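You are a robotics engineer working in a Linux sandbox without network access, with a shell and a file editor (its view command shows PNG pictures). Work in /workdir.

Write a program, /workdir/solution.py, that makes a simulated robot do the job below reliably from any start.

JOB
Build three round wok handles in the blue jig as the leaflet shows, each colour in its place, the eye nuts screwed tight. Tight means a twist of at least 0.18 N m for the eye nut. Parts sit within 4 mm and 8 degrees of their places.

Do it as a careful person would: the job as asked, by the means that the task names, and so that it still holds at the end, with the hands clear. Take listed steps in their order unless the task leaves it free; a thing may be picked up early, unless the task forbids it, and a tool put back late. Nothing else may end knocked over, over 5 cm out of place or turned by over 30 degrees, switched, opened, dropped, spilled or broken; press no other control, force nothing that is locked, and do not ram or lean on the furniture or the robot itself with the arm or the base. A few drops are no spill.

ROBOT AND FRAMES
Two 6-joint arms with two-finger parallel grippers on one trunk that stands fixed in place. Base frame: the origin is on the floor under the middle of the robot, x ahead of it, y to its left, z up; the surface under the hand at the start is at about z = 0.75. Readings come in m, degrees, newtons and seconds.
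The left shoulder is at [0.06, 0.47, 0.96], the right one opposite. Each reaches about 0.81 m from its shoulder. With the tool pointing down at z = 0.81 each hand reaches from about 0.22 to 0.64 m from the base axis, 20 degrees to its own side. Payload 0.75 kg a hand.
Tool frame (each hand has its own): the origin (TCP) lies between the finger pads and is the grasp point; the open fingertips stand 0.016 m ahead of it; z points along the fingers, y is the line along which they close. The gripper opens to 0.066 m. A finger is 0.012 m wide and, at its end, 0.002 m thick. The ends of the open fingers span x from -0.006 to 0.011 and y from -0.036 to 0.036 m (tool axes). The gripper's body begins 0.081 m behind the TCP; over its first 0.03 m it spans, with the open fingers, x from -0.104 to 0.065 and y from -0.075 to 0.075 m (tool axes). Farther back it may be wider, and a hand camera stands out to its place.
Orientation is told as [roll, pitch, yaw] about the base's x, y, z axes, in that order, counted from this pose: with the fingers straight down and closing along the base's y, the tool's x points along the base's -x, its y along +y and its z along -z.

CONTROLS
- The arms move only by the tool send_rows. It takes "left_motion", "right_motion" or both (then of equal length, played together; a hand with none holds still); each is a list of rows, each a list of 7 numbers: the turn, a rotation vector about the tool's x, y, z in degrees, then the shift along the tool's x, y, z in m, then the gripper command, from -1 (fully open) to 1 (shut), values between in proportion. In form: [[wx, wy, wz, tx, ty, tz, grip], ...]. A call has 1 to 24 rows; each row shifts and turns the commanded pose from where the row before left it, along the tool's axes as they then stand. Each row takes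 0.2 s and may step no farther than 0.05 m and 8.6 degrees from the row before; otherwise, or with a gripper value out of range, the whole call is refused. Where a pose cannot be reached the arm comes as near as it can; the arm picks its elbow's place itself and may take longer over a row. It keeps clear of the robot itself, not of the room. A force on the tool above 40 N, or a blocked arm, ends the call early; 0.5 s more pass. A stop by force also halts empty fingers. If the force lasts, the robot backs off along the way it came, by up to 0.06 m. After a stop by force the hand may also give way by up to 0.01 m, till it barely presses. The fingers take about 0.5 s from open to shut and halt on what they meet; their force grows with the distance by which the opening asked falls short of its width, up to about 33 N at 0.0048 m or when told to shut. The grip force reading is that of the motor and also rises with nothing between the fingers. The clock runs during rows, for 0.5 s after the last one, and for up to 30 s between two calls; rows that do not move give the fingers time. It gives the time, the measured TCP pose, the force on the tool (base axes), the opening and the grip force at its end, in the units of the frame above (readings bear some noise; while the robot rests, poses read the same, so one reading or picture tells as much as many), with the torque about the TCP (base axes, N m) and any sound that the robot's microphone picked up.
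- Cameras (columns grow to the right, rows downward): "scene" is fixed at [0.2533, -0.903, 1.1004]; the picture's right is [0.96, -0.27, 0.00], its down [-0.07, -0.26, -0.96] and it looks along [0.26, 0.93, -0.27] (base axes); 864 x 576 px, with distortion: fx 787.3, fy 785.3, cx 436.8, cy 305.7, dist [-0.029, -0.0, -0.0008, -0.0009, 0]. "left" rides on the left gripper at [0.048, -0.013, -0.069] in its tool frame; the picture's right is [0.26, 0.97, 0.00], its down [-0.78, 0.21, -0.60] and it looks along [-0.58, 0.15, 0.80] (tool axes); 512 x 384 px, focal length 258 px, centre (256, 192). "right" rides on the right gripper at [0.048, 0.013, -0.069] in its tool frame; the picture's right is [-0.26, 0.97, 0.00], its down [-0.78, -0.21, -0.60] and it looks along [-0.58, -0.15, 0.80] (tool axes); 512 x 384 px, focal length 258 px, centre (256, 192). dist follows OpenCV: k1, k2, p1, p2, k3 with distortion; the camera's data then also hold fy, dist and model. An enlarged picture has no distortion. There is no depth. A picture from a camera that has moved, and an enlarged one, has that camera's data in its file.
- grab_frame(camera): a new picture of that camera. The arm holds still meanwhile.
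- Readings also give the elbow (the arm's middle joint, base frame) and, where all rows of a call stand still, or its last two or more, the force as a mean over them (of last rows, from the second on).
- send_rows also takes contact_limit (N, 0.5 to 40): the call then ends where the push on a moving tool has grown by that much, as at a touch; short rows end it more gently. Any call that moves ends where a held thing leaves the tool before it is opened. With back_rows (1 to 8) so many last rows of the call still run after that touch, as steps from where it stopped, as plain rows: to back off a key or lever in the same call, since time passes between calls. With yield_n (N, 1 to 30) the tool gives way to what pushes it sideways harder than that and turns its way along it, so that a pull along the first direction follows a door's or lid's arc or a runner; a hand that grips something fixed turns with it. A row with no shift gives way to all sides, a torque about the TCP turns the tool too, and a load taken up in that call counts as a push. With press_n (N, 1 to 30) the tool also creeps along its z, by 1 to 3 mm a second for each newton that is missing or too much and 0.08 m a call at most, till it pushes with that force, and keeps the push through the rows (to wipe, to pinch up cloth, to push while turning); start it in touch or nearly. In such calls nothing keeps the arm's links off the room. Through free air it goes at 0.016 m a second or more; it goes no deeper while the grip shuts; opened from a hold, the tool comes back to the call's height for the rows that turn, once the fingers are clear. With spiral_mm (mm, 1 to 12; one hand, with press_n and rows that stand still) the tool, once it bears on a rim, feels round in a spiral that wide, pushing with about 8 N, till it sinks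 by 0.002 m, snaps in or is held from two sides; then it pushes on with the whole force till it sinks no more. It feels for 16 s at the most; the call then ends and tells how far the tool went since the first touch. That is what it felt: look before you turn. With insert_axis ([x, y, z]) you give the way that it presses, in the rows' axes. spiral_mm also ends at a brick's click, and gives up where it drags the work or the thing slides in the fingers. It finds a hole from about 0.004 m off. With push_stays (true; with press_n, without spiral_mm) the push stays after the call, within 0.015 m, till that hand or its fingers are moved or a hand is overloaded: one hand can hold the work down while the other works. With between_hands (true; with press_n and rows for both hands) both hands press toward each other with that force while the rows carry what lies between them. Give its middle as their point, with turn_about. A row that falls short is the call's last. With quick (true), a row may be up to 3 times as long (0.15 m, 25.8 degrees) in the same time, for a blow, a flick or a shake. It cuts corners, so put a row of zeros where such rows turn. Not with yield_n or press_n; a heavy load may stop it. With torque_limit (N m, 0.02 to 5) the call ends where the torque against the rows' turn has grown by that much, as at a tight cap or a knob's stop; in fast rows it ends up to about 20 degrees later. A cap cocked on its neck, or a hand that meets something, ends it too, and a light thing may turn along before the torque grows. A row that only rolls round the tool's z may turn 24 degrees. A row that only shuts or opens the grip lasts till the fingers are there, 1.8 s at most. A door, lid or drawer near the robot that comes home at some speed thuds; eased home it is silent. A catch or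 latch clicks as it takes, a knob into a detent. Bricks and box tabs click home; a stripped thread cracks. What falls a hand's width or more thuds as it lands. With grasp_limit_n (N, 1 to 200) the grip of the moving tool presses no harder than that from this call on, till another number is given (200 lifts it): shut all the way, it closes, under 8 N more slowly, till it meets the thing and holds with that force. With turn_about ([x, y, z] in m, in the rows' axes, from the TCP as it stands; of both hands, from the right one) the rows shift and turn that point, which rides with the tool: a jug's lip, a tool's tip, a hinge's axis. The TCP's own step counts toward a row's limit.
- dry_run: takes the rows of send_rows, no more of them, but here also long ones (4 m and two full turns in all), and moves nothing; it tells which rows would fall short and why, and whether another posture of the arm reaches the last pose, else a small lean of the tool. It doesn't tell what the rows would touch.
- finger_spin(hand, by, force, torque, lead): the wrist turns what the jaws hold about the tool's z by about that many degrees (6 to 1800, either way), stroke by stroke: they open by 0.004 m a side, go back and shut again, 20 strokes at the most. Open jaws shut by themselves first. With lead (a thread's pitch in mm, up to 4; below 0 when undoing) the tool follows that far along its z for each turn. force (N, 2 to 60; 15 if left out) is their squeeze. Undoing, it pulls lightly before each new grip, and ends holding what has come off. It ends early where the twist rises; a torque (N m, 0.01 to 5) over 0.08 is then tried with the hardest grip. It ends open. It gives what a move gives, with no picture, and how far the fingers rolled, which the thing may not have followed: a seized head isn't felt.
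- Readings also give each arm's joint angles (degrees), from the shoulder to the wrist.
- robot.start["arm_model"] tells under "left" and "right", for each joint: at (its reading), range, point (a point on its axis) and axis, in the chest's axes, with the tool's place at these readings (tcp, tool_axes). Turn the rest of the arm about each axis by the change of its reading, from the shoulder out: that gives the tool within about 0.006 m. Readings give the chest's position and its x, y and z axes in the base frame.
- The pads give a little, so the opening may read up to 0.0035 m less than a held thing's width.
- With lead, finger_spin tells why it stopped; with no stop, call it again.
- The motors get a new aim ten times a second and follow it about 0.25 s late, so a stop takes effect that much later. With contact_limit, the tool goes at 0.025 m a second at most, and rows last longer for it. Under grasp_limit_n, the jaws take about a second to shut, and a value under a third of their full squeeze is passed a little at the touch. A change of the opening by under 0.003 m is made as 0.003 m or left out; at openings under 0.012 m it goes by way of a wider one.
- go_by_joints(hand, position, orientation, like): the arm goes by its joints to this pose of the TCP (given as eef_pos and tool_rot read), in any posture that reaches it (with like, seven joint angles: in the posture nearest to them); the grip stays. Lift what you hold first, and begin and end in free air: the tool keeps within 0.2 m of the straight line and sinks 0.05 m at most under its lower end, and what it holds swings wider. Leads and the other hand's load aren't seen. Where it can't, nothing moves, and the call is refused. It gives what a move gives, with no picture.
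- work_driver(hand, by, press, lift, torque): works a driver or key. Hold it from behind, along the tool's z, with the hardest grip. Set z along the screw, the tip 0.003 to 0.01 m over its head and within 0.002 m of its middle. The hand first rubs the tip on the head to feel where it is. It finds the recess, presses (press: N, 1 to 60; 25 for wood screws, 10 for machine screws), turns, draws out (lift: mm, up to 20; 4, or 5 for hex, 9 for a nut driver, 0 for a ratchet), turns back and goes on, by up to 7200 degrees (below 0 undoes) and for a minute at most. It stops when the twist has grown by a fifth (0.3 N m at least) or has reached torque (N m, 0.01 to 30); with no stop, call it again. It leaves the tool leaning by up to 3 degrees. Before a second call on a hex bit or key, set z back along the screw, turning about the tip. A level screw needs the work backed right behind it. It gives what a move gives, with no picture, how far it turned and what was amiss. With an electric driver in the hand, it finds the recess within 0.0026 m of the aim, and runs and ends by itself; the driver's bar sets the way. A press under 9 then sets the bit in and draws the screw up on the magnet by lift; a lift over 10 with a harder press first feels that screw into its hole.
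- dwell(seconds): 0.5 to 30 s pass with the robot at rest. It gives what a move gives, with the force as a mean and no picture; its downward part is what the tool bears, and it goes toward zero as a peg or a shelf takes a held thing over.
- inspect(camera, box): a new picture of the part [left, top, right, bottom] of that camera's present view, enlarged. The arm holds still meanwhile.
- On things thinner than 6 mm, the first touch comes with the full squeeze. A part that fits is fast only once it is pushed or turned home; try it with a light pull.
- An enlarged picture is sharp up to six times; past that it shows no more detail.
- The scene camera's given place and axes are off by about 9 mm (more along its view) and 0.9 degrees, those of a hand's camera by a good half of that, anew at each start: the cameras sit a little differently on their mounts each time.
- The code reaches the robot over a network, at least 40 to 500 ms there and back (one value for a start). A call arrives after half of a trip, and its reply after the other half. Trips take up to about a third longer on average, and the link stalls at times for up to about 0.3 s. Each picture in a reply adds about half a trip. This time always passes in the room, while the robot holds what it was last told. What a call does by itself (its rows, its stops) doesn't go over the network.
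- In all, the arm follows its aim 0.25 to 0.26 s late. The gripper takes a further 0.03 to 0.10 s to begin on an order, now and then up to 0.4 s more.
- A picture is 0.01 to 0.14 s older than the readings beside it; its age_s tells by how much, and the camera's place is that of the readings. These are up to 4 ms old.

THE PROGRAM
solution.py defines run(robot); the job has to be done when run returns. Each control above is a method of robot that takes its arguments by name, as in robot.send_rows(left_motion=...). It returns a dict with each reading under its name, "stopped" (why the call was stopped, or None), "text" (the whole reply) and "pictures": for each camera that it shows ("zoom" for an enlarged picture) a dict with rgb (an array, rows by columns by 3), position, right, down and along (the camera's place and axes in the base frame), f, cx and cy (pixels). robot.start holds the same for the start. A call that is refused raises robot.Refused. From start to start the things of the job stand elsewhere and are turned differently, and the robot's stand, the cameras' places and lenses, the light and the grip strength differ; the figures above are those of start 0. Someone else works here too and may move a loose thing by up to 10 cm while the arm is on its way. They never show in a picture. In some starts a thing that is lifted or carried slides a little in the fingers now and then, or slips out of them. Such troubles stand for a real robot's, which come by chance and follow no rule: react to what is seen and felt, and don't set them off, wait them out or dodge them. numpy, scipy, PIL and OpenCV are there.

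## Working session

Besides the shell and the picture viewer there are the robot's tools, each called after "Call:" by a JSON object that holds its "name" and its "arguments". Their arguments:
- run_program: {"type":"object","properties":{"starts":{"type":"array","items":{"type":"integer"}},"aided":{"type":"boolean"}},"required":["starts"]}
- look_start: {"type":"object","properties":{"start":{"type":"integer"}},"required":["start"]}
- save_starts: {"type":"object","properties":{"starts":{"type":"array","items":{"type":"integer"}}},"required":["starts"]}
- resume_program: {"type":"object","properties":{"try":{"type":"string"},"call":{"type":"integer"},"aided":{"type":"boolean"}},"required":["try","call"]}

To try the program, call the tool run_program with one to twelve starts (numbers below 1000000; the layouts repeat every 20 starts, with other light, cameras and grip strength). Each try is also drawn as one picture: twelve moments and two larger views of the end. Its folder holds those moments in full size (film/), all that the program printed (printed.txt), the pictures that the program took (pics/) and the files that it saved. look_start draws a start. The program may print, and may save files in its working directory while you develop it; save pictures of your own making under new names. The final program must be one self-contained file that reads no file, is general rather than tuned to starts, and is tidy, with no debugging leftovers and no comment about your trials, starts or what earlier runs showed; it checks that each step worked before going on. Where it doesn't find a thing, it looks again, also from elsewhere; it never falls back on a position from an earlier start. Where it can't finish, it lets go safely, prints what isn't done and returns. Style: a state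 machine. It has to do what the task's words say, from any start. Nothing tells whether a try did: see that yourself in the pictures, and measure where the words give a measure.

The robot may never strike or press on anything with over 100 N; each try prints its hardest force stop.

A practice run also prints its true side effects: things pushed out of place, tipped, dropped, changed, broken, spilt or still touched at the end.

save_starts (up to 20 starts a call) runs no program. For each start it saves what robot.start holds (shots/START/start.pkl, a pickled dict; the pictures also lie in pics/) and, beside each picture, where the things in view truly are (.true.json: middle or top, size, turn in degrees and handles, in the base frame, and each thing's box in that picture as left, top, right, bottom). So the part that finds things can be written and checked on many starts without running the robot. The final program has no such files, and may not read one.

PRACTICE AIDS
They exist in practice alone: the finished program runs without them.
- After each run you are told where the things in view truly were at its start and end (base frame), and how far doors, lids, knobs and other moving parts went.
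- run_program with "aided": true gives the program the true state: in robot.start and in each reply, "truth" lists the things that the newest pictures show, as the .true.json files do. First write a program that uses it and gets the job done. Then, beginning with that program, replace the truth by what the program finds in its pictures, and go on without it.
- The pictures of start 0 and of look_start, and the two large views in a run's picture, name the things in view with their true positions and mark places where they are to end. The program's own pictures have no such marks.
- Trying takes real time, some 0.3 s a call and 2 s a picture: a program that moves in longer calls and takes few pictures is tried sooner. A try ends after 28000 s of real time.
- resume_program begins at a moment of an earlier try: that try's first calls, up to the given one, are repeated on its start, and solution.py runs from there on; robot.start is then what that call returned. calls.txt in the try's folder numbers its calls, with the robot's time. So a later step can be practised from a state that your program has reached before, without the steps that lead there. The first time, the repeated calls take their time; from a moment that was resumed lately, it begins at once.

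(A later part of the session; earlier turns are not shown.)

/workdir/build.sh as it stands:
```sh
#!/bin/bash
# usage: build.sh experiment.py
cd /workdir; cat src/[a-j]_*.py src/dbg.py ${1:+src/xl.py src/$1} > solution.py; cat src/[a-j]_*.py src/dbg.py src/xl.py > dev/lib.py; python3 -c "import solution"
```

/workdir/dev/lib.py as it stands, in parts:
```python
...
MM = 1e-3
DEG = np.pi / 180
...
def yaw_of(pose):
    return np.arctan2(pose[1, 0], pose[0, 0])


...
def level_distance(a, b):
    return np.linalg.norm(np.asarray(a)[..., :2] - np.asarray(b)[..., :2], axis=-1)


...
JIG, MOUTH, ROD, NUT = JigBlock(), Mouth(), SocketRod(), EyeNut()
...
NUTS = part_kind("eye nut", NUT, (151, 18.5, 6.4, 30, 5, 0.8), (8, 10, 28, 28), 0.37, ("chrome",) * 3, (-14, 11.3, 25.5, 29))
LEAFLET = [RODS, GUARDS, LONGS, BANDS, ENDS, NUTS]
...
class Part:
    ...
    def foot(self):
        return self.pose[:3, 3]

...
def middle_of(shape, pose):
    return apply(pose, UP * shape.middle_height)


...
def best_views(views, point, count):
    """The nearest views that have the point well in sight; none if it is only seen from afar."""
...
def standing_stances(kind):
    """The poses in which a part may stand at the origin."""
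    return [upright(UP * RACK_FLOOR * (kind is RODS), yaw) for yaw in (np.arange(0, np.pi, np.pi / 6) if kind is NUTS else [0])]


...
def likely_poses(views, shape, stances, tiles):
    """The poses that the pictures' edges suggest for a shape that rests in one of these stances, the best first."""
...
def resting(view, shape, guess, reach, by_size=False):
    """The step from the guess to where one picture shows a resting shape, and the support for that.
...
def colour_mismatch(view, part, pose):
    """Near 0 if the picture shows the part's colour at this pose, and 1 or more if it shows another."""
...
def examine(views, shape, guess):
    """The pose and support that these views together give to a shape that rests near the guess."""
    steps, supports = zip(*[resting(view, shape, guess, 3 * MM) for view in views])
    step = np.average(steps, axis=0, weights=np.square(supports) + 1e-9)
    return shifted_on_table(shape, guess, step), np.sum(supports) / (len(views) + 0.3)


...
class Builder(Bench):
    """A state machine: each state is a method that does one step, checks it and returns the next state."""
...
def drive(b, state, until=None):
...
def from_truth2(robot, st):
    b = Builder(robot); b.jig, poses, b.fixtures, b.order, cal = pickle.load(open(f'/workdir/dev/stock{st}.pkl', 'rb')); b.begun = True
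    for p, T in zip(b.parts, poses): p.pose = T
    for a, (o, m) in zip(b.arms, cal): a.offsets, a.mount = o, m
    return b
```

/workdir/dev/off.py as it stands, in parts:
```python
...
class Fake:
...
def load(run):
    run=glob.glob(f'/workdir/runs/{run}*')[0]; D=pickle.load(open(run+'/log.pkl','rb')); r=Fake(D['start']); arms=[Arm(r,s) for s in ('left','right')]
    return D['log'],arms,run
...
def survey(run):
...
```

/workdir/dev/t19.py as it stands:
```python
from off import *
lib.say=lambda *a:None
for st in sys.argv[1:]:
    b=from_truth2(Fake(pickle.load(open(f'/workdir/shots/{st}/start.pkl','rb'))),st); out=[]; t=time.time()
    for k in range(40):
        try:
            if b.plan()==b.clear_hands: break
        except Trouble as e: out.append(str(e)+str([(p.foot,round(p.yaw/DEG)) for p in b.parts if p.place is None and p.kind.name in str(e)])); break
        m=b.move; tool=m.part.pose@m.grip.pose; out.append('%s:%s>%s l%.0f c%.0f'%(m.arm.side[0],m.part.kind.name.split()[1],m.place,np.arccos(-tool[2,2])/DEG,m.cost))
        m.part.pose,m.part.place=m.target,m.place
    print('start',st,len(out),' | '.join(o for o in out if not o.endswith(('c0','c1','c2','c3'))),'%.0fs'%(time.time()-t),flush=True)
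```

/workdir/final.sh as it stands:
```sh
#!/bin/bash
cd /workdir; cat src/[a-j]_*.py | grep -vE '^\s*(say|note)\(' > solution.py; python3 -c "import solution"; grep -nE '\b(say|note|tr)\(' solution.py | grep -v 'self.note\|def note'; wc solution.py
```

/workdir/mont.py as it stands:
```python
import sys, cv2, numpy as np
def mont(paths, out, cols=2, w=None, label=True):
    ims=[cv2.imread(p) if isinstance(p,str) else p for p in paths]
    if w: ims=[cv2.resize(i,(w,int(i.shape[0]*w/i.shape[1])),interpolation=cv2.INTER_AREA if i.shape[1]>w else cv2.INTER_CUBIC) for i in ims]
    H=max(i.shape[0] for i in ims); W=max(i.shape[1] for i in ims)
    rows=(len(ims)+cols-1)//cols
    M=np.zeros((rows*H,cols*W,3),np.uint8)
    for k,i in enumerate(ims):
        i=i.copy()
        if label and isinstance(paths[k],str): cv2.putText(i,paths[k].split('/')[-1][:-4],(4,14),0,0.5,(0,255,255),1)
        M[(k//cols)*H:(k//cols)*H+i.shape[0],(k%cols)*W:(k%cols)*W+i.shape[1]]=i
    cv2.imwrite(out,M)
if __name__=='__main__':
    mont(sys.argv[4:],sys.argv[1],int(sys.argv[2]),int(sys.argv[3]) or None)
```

```bash
cd /workdir && ./build.sh x13.py && ./final.sh >/dev/null; python3 mont.py v/a.png 3 500 runs/034_start106/pics/{856_right,866_right,870_right,872_right,874_right,902_right,907_right,909_right,911_right}.png; ls runs/034_start106/pics | grep png | awk -F_ '$1>830 && $1<935' | tr '\n' ' '; cd dev; python3 - <<'EOF'
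from off import *
b=from_truth2(Fake(pickle.load(open(f'/workdir/shots/6/start.pkl','rb'))),6)
print([(p.foot.round(3),round(p.yaw/DEG)) for p in b.parts if p.kind is NUTS])
EOF
python3 t19.py 6
```

```text
832_left.png 834_left.png 836_left.png 839_left.png 841_left.png 843_left.png 845_left.png 847_left.png 850_right.png 852_right.png 854_right.png 856_right.png 858_right.png 860_right.png 862_right.png 864_right.png 866_right.png 870_right.png 872_right.png 874_right.png 877_left.png 879_left.png 881_left.png 883_left.png 885_left.png 887_left.png 889_left.png 891_left.png 893_left.png 896_right.png 898_right.png 900_right.png 902_right.png 904_right.png 907_right.png 909_right.png 911_right.png 913_right.png 916_zoom.png 923_zoom.png 926_zoom.png [(array([ 0.43, -0.25,  0.75]), 89), (array([ 0.39, -0.17,  0.75]), 55), (array([ 0.49, -0.29,  0.75]), 118)]
start 6 22 l:band>None l30 c8 | l:rod>1 l34 c10 | l:guard>1 l38 c4 | r:grip>0 l50 c7 | l:band>None l22 c8 | r:end>0 l46 c6 | r:nut>1 l28 c8 | r:nut>None l8 c14 60s
```

View /workdir/v/a.png

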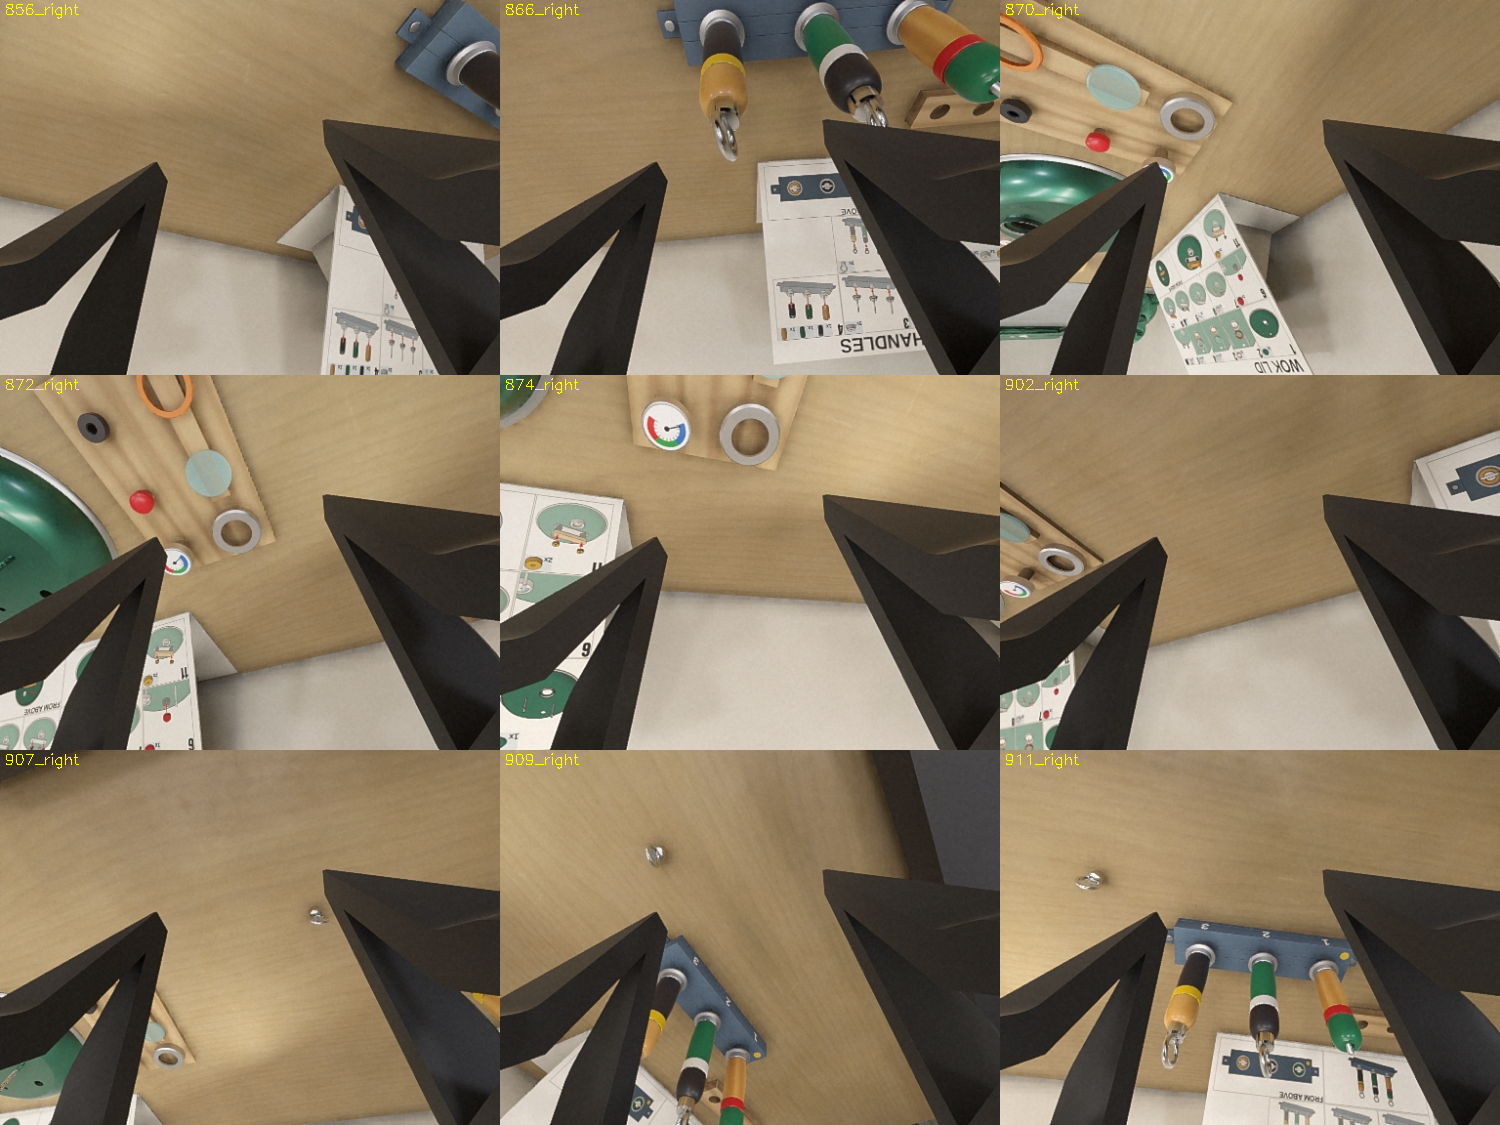

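```bash
cd /workdir && ls runs/034_start106/pics | grep png | awk -F_ '$1>800 && $1<834' | tr '\n' ' '; python3 mont.py v/a.png 4 400 $(ls runs/034_start106/pics/*.png | awk -F'[/_]' '$5>812 && $5<831 || $5>=850 && $5<=866'); cat src/g_find.py
```

```text
801_zoom.png 807_zoom.png 818_zoom.png 823_right.png 825_right.png 827_right.png 830_left.png 832_left.png # ---------------------------------------------------------------- finding the parts

TILE, GRID = 40 * MM, 2.5 * MM
# How much lighter, redder and bluer than the table the top of a part looks.
TINTS = {"steel": (0.25, -0.14, 0.28), "chrome": (0, 0, 0), "white": (0.55, -0.14, 0.28), "black": (-0.65, -0.1, 0.28),
         "red": (-0.42, 1.2, 0.33), "yellow": (-0.06, 0, -1.2), "green": (-0.36, -0.85, -0.03), "beech": (0.18, 0.05, -0.17)}


def best_views(views, point, count):
    """The nearest views that have the point well in sight; none if it is only seen from afar."""
    def distance(view):
        return np.linalg.norm(view.camera[:3, 3] - point)

    around = point + np.vstack([corners(15 * MM, 15 * MM, UP * 15 * MM), np.zeros(3)])
    showing = sorted((view for view in views if view.shows(view.pixels(around)).all()), key=distance)
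    return showing[:count] if showing and distance(showing[0]) < 0.52 else []


def votes(views, shape, pose, shifts):
    """How well the views agree that the shape has this pose, for each of these shifts of it."""
    scores = []
    for view in views:
        to_camera = inverse(view.camera)
        points, _, normals = contour(Sight(view, shape, to_camera @ pose), 5)
        pixels = view.project(apply(to_camera, apply(pose, points) + shifts[:, None]))
        u, v = np.clip(pixels.round().astype(int), 0, np.subtract(view.free.shape[::-1], 1)).T
        if len(points) > 7:
            scores.append(view.edge_maps()[direction_bins(normals)[:, None], v, u].mean(0) / 255)
    return np.sum(scores, axis=0) / (len(scores) + 0.5) if scores else np.zeros(len(shifts))


def standing_stances(kind):
    """The poses in which a part may stand at the origin."""
    return [upright(UP * RACK_FLOOR * (kind is RODS), yaw) for yaw in (np.arange(0, np.pi, np.pi / 6) if kind is NUTS else [0])]


def lying_stances(kind):
    """The poses in which a part may lie at the origin."""
    azimuths = np.arange(0, np.pi if kind.repose.reversible else 2 * np.pi, 5 * MM / max(kind.shape.height / 2, 0.02))
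    return [lying(kind, np.zeros(3), azimuth) for azimuth in ([0] if kind is GUARDS else azimuths)]


def likely_poses(views, shape, stances, tiles):
    """The poses that the pictures' edges suggest for a shape that rests in one of these stances, the best first."""
    steps = np.arange(-TILE / 2, TILE / 2, GRID) + GRID / 2
    shifts, found = np.array(list(product(steps, steps, [0]))), []
    for tile in tiles:
        near = best_views(views, tile, 4)
        scores = np.array([votes(near, shape, moved(stance, tile), shifts) for stance in stances])
        stance, shift = np.unravel_index(scores.argmax(), scores.shape)
        if scores.max() > 0.4:
            found.append((scores.max(), moved(stances[stance], tile + shifts[shift])))
    poses = [pose for _, pose in sorted(found, key=lambda entry: -entry[0])]
    return [pose for k, pose in enumerate(poses) if all(level_distance(pose[:3, 3], p[:3, 3]) > 0.02 for p in poses[:k])][:20]


def shifted_on_table(shape, pose, step):
    """The pose with the shape's middle shifted by a step's first three values, and turned about the upright by the last."""
    middle = middle_of(shape, pose)
    return upright(middle + step[:3], step[3]) @ moved(pose, -middle)


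def resting(view, shape, guess, reach, by_size=False):
    """The step from the guess to where one picture shows a resting shape, and the support for that.

    Its distance is told by the table's height or, in a close picture, by its size."""
    tilt, spin = (5 * DEG, 1e-5) if is_fallen(guess) else (0.3 * DEG, 10 * DEG if shape is NUT else 1e-5)
    expected, eye = middle_of(shape, guess), view.camera[:3, 3]
    found = [sighting(view, shape, moved(guess, unit(expected - eye) * depth * MM), reach, tilt, spin, (10 if by_size else 2) * MM)
             for depth in ((0, -8, 8, -16, 16) if by_size else (0,))]
    pose, support = max(found, key=lambda entry: entry[1])
    middle, leeway = middle_of(shape, pose), 6 * MM * by_size
    height = np.clip(middle[2], expected[2] - leeway, expected[2] + leeway)
    return np.r_[eye + (middle - eye) * (height - eye[2]) / (middle - eye)[2] - expected, difference(guess, pose)[5]], support


def spun_sighting(view, shape, guess, reach, spins):
    """The best sighting of a shape that may be turned about its axis by about one of these angles; the first is the likeliest."""
    found = [sighting(view, shape, guess @ upright((0, 0, 0), spin * DEG), reach, 2 * DEG, 4 * DEG if shape.period else 1e-5)
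             for spin in spins]
    return max(found, key=lambda entry: entry[1] + 0.03 * (entry is found[0]))


def colour_mismatch(view, part, pose):
    """Near 0 if the picture shows the part's colour at this pose, and 1 or more if it shows another."""
    shape, middle = part.kind.shape, middle_of(part.kind.shape, pose)
    if abs(pose[2, 2]) < 0.7:
        own = view.colour_at(circle(5 * MM, middle + UP * shape.radius, 2 * MM)[0])
    else:
        own = view.colour_at(apply(pose, circle(8.5 * MM, UP * shape.height * (pose[2, 2] > 0), 2 * MM)[0]))
    around = view.colour_at(np.vstack([circle(radius, (*middle[:2], TABLE), 5 * MM)[0] for radius in (0.03, 0.045, 0.06)]))
    red, green, blue = np.log(own / around)
    tint = np.array(TINTS[part.colour])
    mismatch = np.linalg.norm(tint - ((red + green + blue) / 3, red - green, blue - green)) / (0.2 + 0.3 * np.linalg.norm(tint))
    return 0 if shape is ROD or shape is NUT and is_fallen(pose) or np.isnan(mismatch) else mismatch


def examine(views, shape, guess):
    """The pose and support that these views together give to a shape that rests near the guess."""
    steps, supports = zip(*[resting(view, shape, guess, 3 * MM) for view in views])
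    step = np.average(steps, axis=0, weights=np.square(supports) + 1e-9)
    return shifted_on_table(shape, guess, step), np.sum(supports) / (len(views) + 0.3)


def find_parts(views, parts, tiles, fallen_too):
    """Gives a pose to each of the parts that has none yet and that the views show on these tiles of the table."""
    options = []
    for kind in LEAFLET:
        missing, guesses = [part for part in parts if part.kind is kind and part.pose is None], []
        if missing:
            guesses += likely_poses(views, kind.shape, standing_stances(kind), tiles)
        if missing and fallen_too:
            guesses += likely_poses(views, kind.shape, lying_stances(kind), tiles)
        for guess in guesses:
            if near := best_views(views, guess[:3, 3], 5):
                pose, support = examine(near, kind.shape, guess)
                options += [(support - 0.1 * np.median([colour_mismatch(view, part, pose) for view in near]) ** 2, part, pose)
                            for part in missing]
    for merit, part, pose in sorted(options, key=lambda option: -option[0]):
        taken = [other.middle for other in parts if other.pose is not None]
        free = all(level_distance(middle, middle_of(part.kind.shape, pose)) > 0.025 for middle in taken)
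        if merit > part.kind.plain and part.pose is None and free:
            part.pose = pose
            say('  found', part, part.middle * 1e3, 'FALLEN' * int(is_fallen(pose)), '%.0f %.2f' % (part.yaw / DEG, merit))


def in_fingers(view, shape, guess):
    """The pose in the tool's frame of a held shape, which may have slid or swung from the guess, and its support."""
    mount, pads = view.arm.mount, np.array([3, 0, 8]) * MM
    doubt = [3 * MM, 0.5 * MM, 3 * MM, 1 * DEG, 2.5 * DEG, 1 * DEG, 2 * DEG if shape is NUT else 1e-5]

    def sight(pose):
        return Sight(view, shape, inverse(mount) @ pose)

    def shifted(pose):
        return moved(pose, mount[:3, :3] @ best_shift(sight(pose), 5 * MM) * (1, 0, 1))

    def promise(pose):
        _, pixels, normals = contour(sight(pose))
        u, v = pixels.round().astype(int).T
        return np.sum(view.edge_maps()[direction_bins(normals), v, u] / 255 - 0.25)

    def fitted(start):
        """The fitted pose, its support, and its evidence: that grows with the length of outline that is borne out."""
        def pose(values):
            return nudge(values) @ start @ frame(axes=turn(UP * values[6]))

        fit = fit_edges(lambda values: [sight(pose(values))], doubt, reaches=(5, 4, 3, 2, 1.5, 1.2, 1))
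        support = np.nan_to_num(fit.support[0])
        return pose(fit.values), support, (support - 0.15) * len(contour(sight(pose(fit.values)))[0])

    pose, support, evidence = fitted(shifted(guess))
    if support < 0.65:
        slides = np.arange(0, shape.height - apply(inverse(guess), pads)[2] + 6 * MM, 6 * MM)
        slid = [shifted(frame(pads, turn((0, swing * DEG, 0))) @ moved(guess @ frame(-UP * slide), -pads))
                for slide in slides for swing in (0, 10, -10, 20, -20, 32, -32)]
        deeper = [shifted(moved(guess, mount[:3, 2] * (depth, 0, depth))) for depth in (-5 * MM, 5 * MM)]
        other = max(map(fitted, sorted(slid, key=promise)[-4:] + deeper), key=lambda entry: entry[2])
        if other[1] > support + 0.15 and other[2] > 1.25 * evidence:
            return other[:2]
    return pose, support
```

View /workdir/v/a.png

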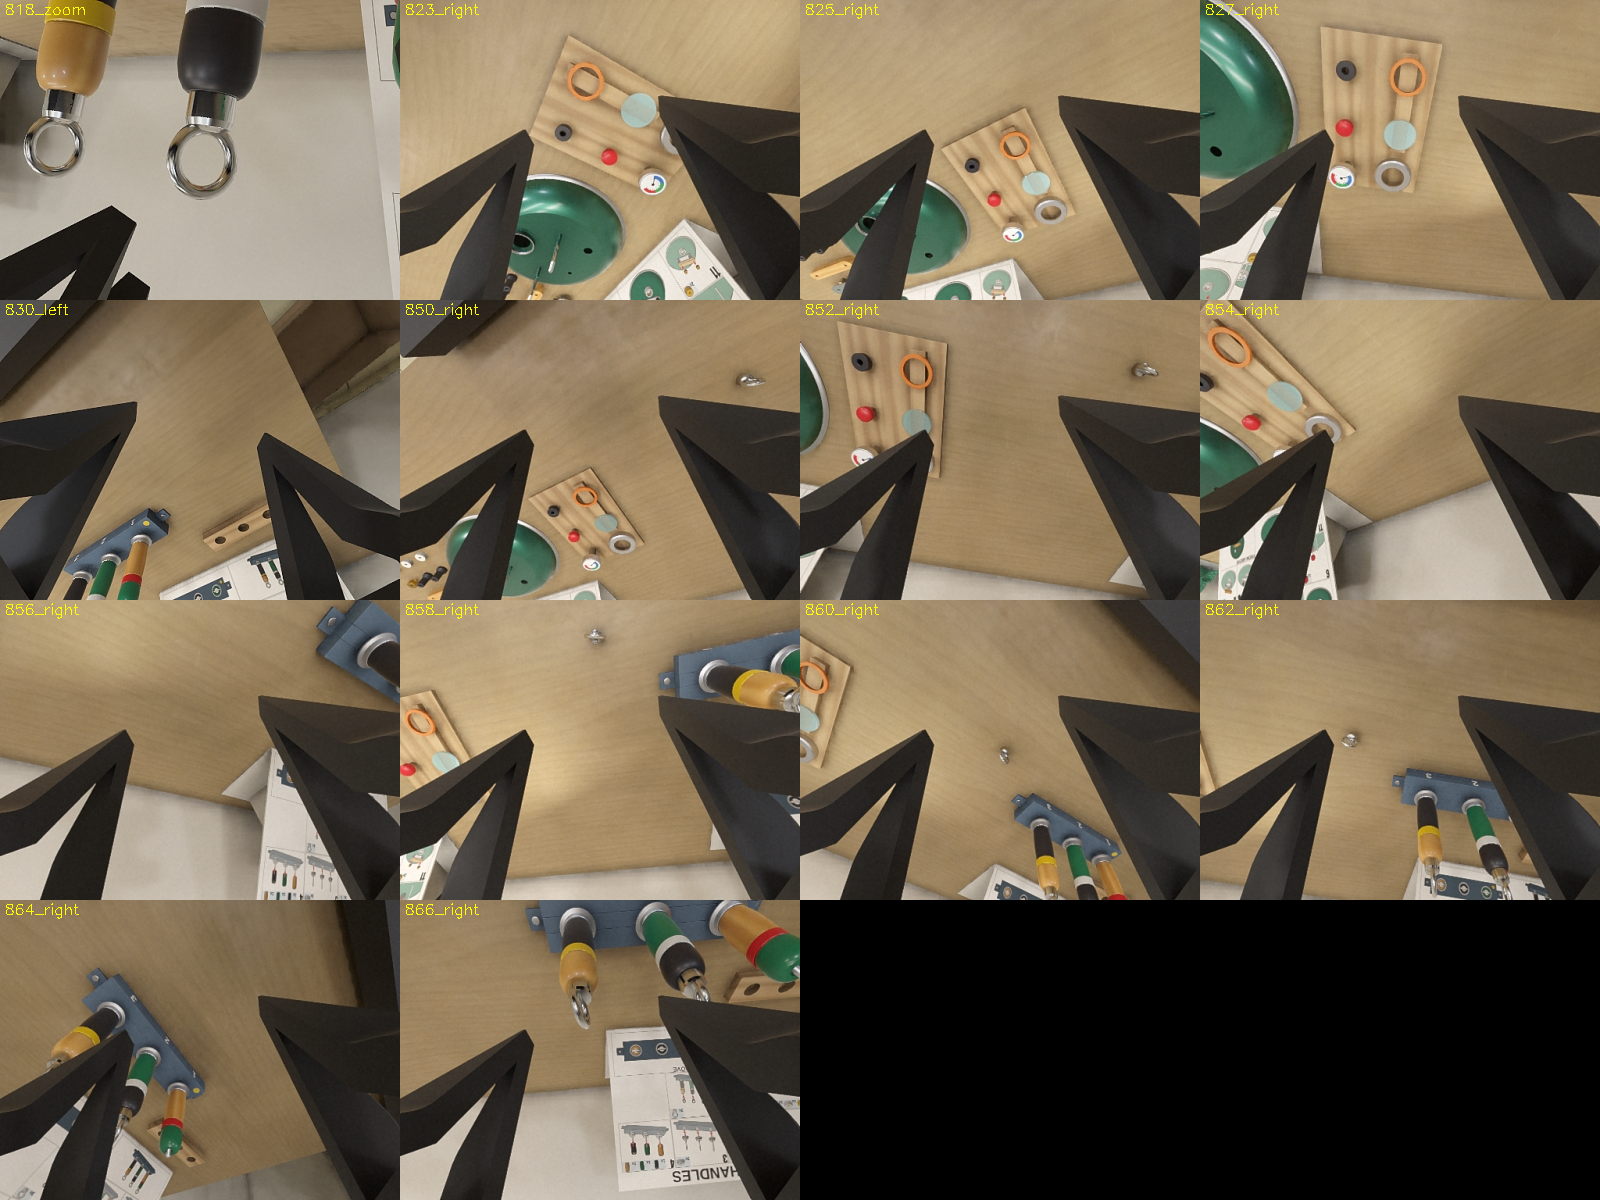

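```bash
cd /workdir && ls -d runs/0{25,26,27,28,30,31,32,33}* | while read d; do [ -f $d/states.pkl ] && [ -f $d/log.pkl ] && echo -n "${d#runs/} "; done; cat > dev/t53.py <<'EOF'
from off import *
lib.say=lambda *a:None
def margins(run):
    b,T=survey(run); 
    tiles=b.tiles(b.jig[:3,3],np.inf); options=[]
    for p in b.parts: p.pose=None
    for kind in LEAFLET:
        for guess in likely_poses(b.views,kind.shape,standing_stances(kind),tiles):
            if near:=best_views(b.views,guess[:3,3],5):
                pose,support=examine(near,kind.shape,guess)
                options+=[(support-0.1*np.median([colour_mismatch(v,p,pose) for v in near])**2,p,pose) for p in b.parts if p.kind is kind]
    got={}; false={}
    for merit,part,pose in sorted(options,key=lambda o:-o[0]):
        free=all(level_distance(o.middle,middle_of(part.kind.shape,pose))>.025 for o in b.parts if o.pose is not None)
        if merit>part.kind.plain and part.pose is None and free: part.pose=pose; got.setdefault(part.kind.name,[]).append(merit)
    for merit,part,pose in sorted(options,key=lambda o:-o[0]):
        free=all(level_distance(o.middle,middle_of(part.kind.shape,pose))>.025 for o in b.parts if o.pose is not None)
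        tray=pose[1,3]<b.jig[1,3]-.47
        if free: false.setdefault((part.kind.name,tray),(merit,pose[:2,3]))
    print(run,' '.join('%s %.2f/%.2f/T%.2f'%(k.name.split()[1],min(got.get(k.name,[0])),false.get((k.name,False),[0])[0],false.get((k.name,True),[0])[0]) for k in LEAFLET),[str(p) for p in b.parts if p.pose is None or p.foot[1]<b.jig[1,3]-.47],false.get((NUTS.name,True),[0,0])[1],flush=True)
for run in sys.argv[1:]:
    try: margins(run)
    except Exception as e: print(run,repr(e)[:80])
EOF
cd dev; (timeout 550 python3 t53.py 033_start{87,88,89,90,91,92,93,94} 031_start86 > /tmp/m1.txt &) ; timeout 550 python3 t53.py 026_start{40,41,42,43,44,45,46,47} > /tmp/m2.txt; sleep 20; echo; cat /tmp/m1.txt /tmp/m2.txt
```

```text
025_start22 026_start40 026_start41 026_start42 026_start43 026_start44 026_start45 026_start46 026_start47 026_start48 026_start49 026_start50 026_start51 027_start52 027_start53 027_start54 027_start55 027_start56 027_start57 027_start58 027_start59 027_start60 027_start61 027_start70 027_start71 028_start62 028_start63 028_start64 028_start65 028_start66 028_start67 028_start68 028_start69 030_start73 030_start75 031_start75 031_start84 031_start85 031_start86 033_start87 033_start88 033_start89 033_start90 033_start91 033_start92 033_start93 033_start94 
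033_start87 rod 0.57/0.48/T0.00 guard 0.69/-0.19/T0.01 grip 0.60/0.29/T0.23 band 0.63/-0.10/T0.05 end 0.55/0.30/T0.15 nut 0.54/0.42/T0.00 [] 0
033_start88 rod 0.62/0.45/T0.41 guard 0.65/0.18/T0.22 grip 0.66/0.40/T0.23 band 0.69/-0.03/T0.10 end 0.56/0.24/T0.31 nut 0.48/0.15/T0.39 [] [ 0.46 -0.56]
033_start89 rod 0.60/0.47/T0.27 guard 0.70/-0.38/T0.28 grip 0.50/0.28/T0.23 band 0.65/-0.07/T0.21 end 0.45/0.34/T0.37 nut 0.46/-0.15/T0.35 [] [ 0.62 -0.57]
033_start90 rod 0.57/0.32/T0.00 guard 0.66/0.10/T0.23 grip 0.53/0.33/T0.12 band 0.58/0.12/T-0.01 end 0.49/0.31/T0.27 nut 0.45/0.29/T0.00 [] 0
033_start91 rod 0.53/0.39/T0.00 guard 0.63/0.17/T0.14 grip 0.55/0.30/T0.13 band 0.59/-0.14/T-0.01 end 0.48/0.28/T0.12 nut 0.47/0.33/T0.33 [] [ 0.64 -0.56]
033_start92 rod 0.58/0.31/T0.00 guard 0.70/0.15/T0.00 grip 0.71/0.26/T0.00 band 0.71/0.26/T0.02 end 0.57/0.24/T0.00 nut 0.50/0.35/T0.00 [] 0
033_start93 rod 0.57/0.52/T0.00 guard 0.70/-0.25/T0.27 grip 0.66/0.32/T0.17 band 0.62/-0.05/T0.19 end 0.47/0.38/T0.26 nut 0.57/0.40/T0.40 [] [ 0.61 -0.6 ]
033_start94 rod 0.61/0.32/T0.27 guard 0.72/0.14/T0.06 grip 0.60/0.30/T0.18 band 0.65/-0.07/T0.05 end 0.47/0.32/T0.37 nut 0.57/0.22/T0.38 [] [ 0.46 -0.56]
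031_start86 rod 0.59/0.50/T0.00 guard 0.70/-0.03/T0.28 grip 0.56/0.29/T0.23 band 0.65/0.01/T0.15 end 0.61/0.08/T0.31 nut 0.49/0.32/T0.38 [] [ 0.47 -0.56]
026_start40 rod 0.58/0.31/T0.00 guard 0.68/-0.52/T0.18 grip 0.55/0.27/T0.14 band 0.61/-0.21/T0.11 end 0.44/0.31/T0.19 nut 0.43/0.21/T0.33 [] [ 0.62 -0.58]
026_start41 rod 0.61/0.41/T0.26 guard 0.71/-0.01/T0.24 grip 0.64/0.28/T0.33 band 0.68/0.23/T0.17 end 0.58/0.30/T0.30 nut 0.47/0.33/T0.37 [] [ 0.63 -0.56]
026_start42 rod 0.58/0.53/T0.34 guard 0.70/-0.08/T0.31 grip 0.61/0.33/T0.23 band 0.63/-0.15/T-0.03 end 0.50/0.29/T0.26 nut 0.48/0.33/T0.37 [] [ 0.46 -0.57]
026_start43 rod 0.58/0.36/T0.30 guard 0.62/-0.18/T0.22 grip 0.64/0.32/T0.18 band 0.62/-0.11/T0.17 end 0.57/0.37/T0.20 nut 0.55/0.27/T0.32 [] [ 0.63 -0.58]
026_start44 rod 0.56/0.30/T0.00 guard 0.69/0.14/T0.21 grip 0.55/0.29/T0.18 band 0.61/0.20/T0.07 end 0.56/0.30/T0.28 nut 0.44/0.21/T0.32 [] [ 0.62 -0.58]
026_start45 rod 0.57/0.36/T0.27 guard 0.67/0.07/T-0.30 grip 0.63/0.23/T0.23 band 0.65/0.14/T-0.02 end 0.58/0.31/T0.27 nut 0.53/0.41/T0.36 [] [ 0.46 -0.57]
026_start46 rod 0.62/0.37/T0.00 guard 0.70/-0.12/T0.25 grip 0.53/0.33/T0.16 band 0.69/-0.24/T0.19 end 0.51/0.28/T0.23 nut 0.45/0.29/T0.33 [] [ 0.63 -0.58]
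026_start47 rod 0.60/0.43/T0.00 guard 0.65/0.15/T0.21 grip 0.61/0.21/T0.26 band 0.64/0.02/T0.18 end 0.52/0.26/T0.24 nut 0.44/0.25/T0.35 [] [ 0.48 -0.57]
```

```bash
cd /workdir && cat src/x9.py && cat > src/x15.py <<'EOF'
def run2(robot):
    b = Builder(robot); drive(b, b.study_fingers, 'approach')
EOF
./build.sh x15.py
```

```text
def run2(robot):
    b = Builder(robot); drive(b, b.study_fingers); say('end', b.arms[0].reply['clock'], time.process_time())
```

Call:
{"name": "run_program", "arguments": {"starts": [106], "aided": true}}

```text
start 106: the program ran to its end; ended at 136 s after 74 calls; force stops 0; side effects: none; picture: runs/035_start106/film.png
truly, at the start (base frame, m): socket rod middle [0.623, 0.285, 0.834], turned -90.0 degrees; flame guard middle [0.529, 0.305, 0.756], turned -75.0 degrees; beech long grip middle [0.665, -0.222, 0.781], turned -103.0 degrees; red grip band middle [0.586, 0.046, 0.756], turned -58.0 degrees; green grip end middle [0.521, -0.405, 0.765], turned -106.0 degrees; socket rod middle [0.623, 0.225, 0.834], turned -90.0 degrees; flame guard middle [0.418, 0.096, 0.756], turned -96.0 degrees; green long grip middle [0.586, -0.394, 0.781], turned -117.0 degrees; white grip band middle [0.406, 0.255, 0.756], turned -74.0 degrees; black grip end middle [0.474, -0.203, 0.765], turned -66.0 degrees; socket rod middle [0.623, 0.165, 0.834], turned -90.0 degrees; flame guard middle [0.543, 0.19, 0.756], turned -56.0 degrees; black long grip middle [0.616, -0.204, 0.781], turned -93.0 degrees; yellow grip band middle [0.425, 0.18, 0.756], turned -104.0 degrees; beech grip end middle [0.54, -0.255, 0.765], turned -59.0 degrees; eye nut middle [0.379, -0.173, 0.77], turned -129.0 degrees
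truly, at the end (base frame, m): socket rod middle [0.623, 0.285, 0.834], turned -90.0 degrees; flame guard middle [0.529, 0.305, 0.756], turned -75.0 degrees; beech long grip middle [0.665, -0.222, 0.781], turned -103.0 degrees; red grip band middle [0.586, 0.046, 0.756], turned -58.0 degrees; green grip end middle [0.521, -0.405, 0.765], turned -106.0 degrees; socket rod middle [0.623, 0.225, 0.834], turned -90.0 degrees; flame guard middle [0.418, 0.096, 0.756], turned -96.0 degrees; green long grip middle [0.586, -0.394, 0.781], turned -117.0 degrees; white grip band middle [0.406, 0.255, 0.756], turned -74.0 degrees; black grip end middle [0.474, -0.203, 0.765], turned -66.0 degrees; socket rod middle [0.623, 0.165, 0.834], turned -90.0 degrees; flame guard middle [0.543, 0.19, 0.756], turned -56.0 degrees; black long grip middle [0.616, -0.204, 0.781], turned -93.0 degrees; yellow grip band middle [0.425, 0.18, 0.756], turned -104.0 degrees; beech grip end middle [0.54, -0.255, 0.765], turned -59.0 degrees; eye nut middle [0.379, -0.173, 0.77], turned -129.0 degrees
```

```bash
cd /workdir && grep found runs/035_start106/out.txt | cut -c1-90; cat > dev/t54.py <<'EOF'
from off import *
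lib.say=lambda *a:None
b,T=survey(sys.argv[1]); tiles=b.tiles(b.jig[:3,3],np.inf); kind=NUTS; ims=[]
for guess in likely_poses(b.views,kind.shape,standing_stances(kind),tiles):
    if near:=best_views(b.views,guess[:3,3],5):
        pose,support=examine(near,kind.shape,guess); p=b.parts[-1]
        if support>.3: print(pose[:2,3],'%.0f %.2f'%(yaw_of(pose)/DEG,support),'col %.2f'%np.median([colour_mismatch(v,p,pose) for v in near]),np.array([resting(v,NUT,guess,3*MM)[1] for v in near]),[v.n for v in near])
EOF
cd dev; python3 t54.py 035
```

```text
[74]   found red grip band [586.41  52.21 756.  ]  -0 0.72
[74]   found steel flame guard [418.84 100.53 756.  ]  0 0.72
[74]   found steel flame guard [542.61 195.74 756.  ]  -0 0.72
[74]   found white grip band [405.49 259.17 756.  ]  0 0.71
[74]   found yellow grip band [424.92 184.15 756.  ]  0 0.70
[74]   found steel flame guard [527.35 309.58 756.  ]  -0 0.70
[74]   found black grip end [ 477.21 -197.67  765.  ]  0 0.69
[74]   found black long grip [ 619.14 -196.66  780.  ]  0 0.69
[74]   found green long grip [ 593.21 -386.05  780.  ]  -0 0.66
[74]   found steel socket rod [622.12 171.44 784.  ]  0 0.65
[74]   found beech grip end [ 544.43 -247.78  765.  ]  -0 0.64
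[74]   found steel socket rod [622.25 231.56 784.  ]  -0 0.63
[74]   found steel socket rod [621.11 291.31 784.  ]  0 0.62
[74]   found beech long grip [ 668.82 -213.39  780.  ]  0 0.56
[74]   found chrome eye nut [ 484.48 -293.84  770.  ]  118 0.53
[74]   found chrome eye nut [ 381.29 -167.9   770.  ]  57 0.50
[74]   found green grip end [ 526.99 -399.5   765.  ]  0 0.46
[74]   found chrome eye nut [ 424.27 -253.09  770.  ]  62 0.44
[ 0.48 -0.29] 118 0.54 col 0.18 [0.45 0.69 0.64 0.55 0.52] [46, 40, 50, 48, 38]
[ 0.42 -0.25] 62 0.45 col 0.25 [0.54 0.42 0.52 0.48 0.45] [46, 50, 48, 52, 64]
[0.77 0.26] 0 0.38 col 1.03 [0.41 0.31 0.48 0.39 0.45] [25, 23, 21, 35, 19]
[0.76 0.21] 2 0.36 col 2.18 [0.45 0.43 0.38 0.44 0.24] [21, 35, 27, 74, 61]
[ 0.53 -0.4 ] 30 0.36 col 0.16 [0.55 0.35 0.44 0.26 0.3 ] [40, 46, 38, 48, 33]
[ 0.38 -0.17] 57 0.51 col 0.24 [0.49 0.54 0.55 0.51 0.58] [64, 63, 50, 52, 46]
[0.42 0.18] 150 0.34 col 0.65 [0.34 0.24 0.49 0.47 0.28] [27, 21, 29, 31, 66]
[0.63 0.23] 60 0.36 col 0.19 [0.39 0.35 0.46 0.3  0.41] [25, 23, 21, 35, 19]
[0.63 0.29] 61 0.39 col 0.38 [0.39 0.41 0.32 0.55 0.38] [25, 23, 21, 19, 58]
[ 0.47 -0.56] 120 0.42 col 0.54 [0.41 0.48 0.5 ] [40, 33, 72]
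[0.52 0.31] 89 0.42 col 0.17 [0.44 0.45 0.5  0.41 0.43] [21, 27, 19, 29, 31]
[0.5  0.11] 148 0.38 col 0.72 [0.43 0.43 0.4  0.39 0.36] [69, 70, 74, 27, 33]
[0.72 0.2 ] 90 0.34 col 2.10 [0.35 0.35 0.47 0.3  0.32] [25, 21, 35, 27, 74]
[0.76 0.1 ] 90 0.44 col 2.03 [0.48 0.44 0.36 0.38 0.66] [25, 27, 54, 21, 61]
[0.63 0.17] 59 0.41 col 0.30 [0.42 0.38 0.4  0.55 0.42] [25, 23, 35, 27, 69]
[ 0.63 -0.62] 60 0.37 col 0.88 [0.27 0.4  0.56] [42, 33, 72]
[ 0.63 -0.58] 151 0.37 col 0.64 [0.37 0.27 0.52 0.42] [42, 40, 33, 72]
[ 0.48 -0.19] 1 0.33 col 0.55 [0.37 0.3  0.3  0.43 0.35] [66, 46, 35, 52, 64]
[0.53 0.19] 89 0.31 col 0.73 [0.31 0.34 0.34 0.33 0.34] [27, 74, 64, 63, 19]
```

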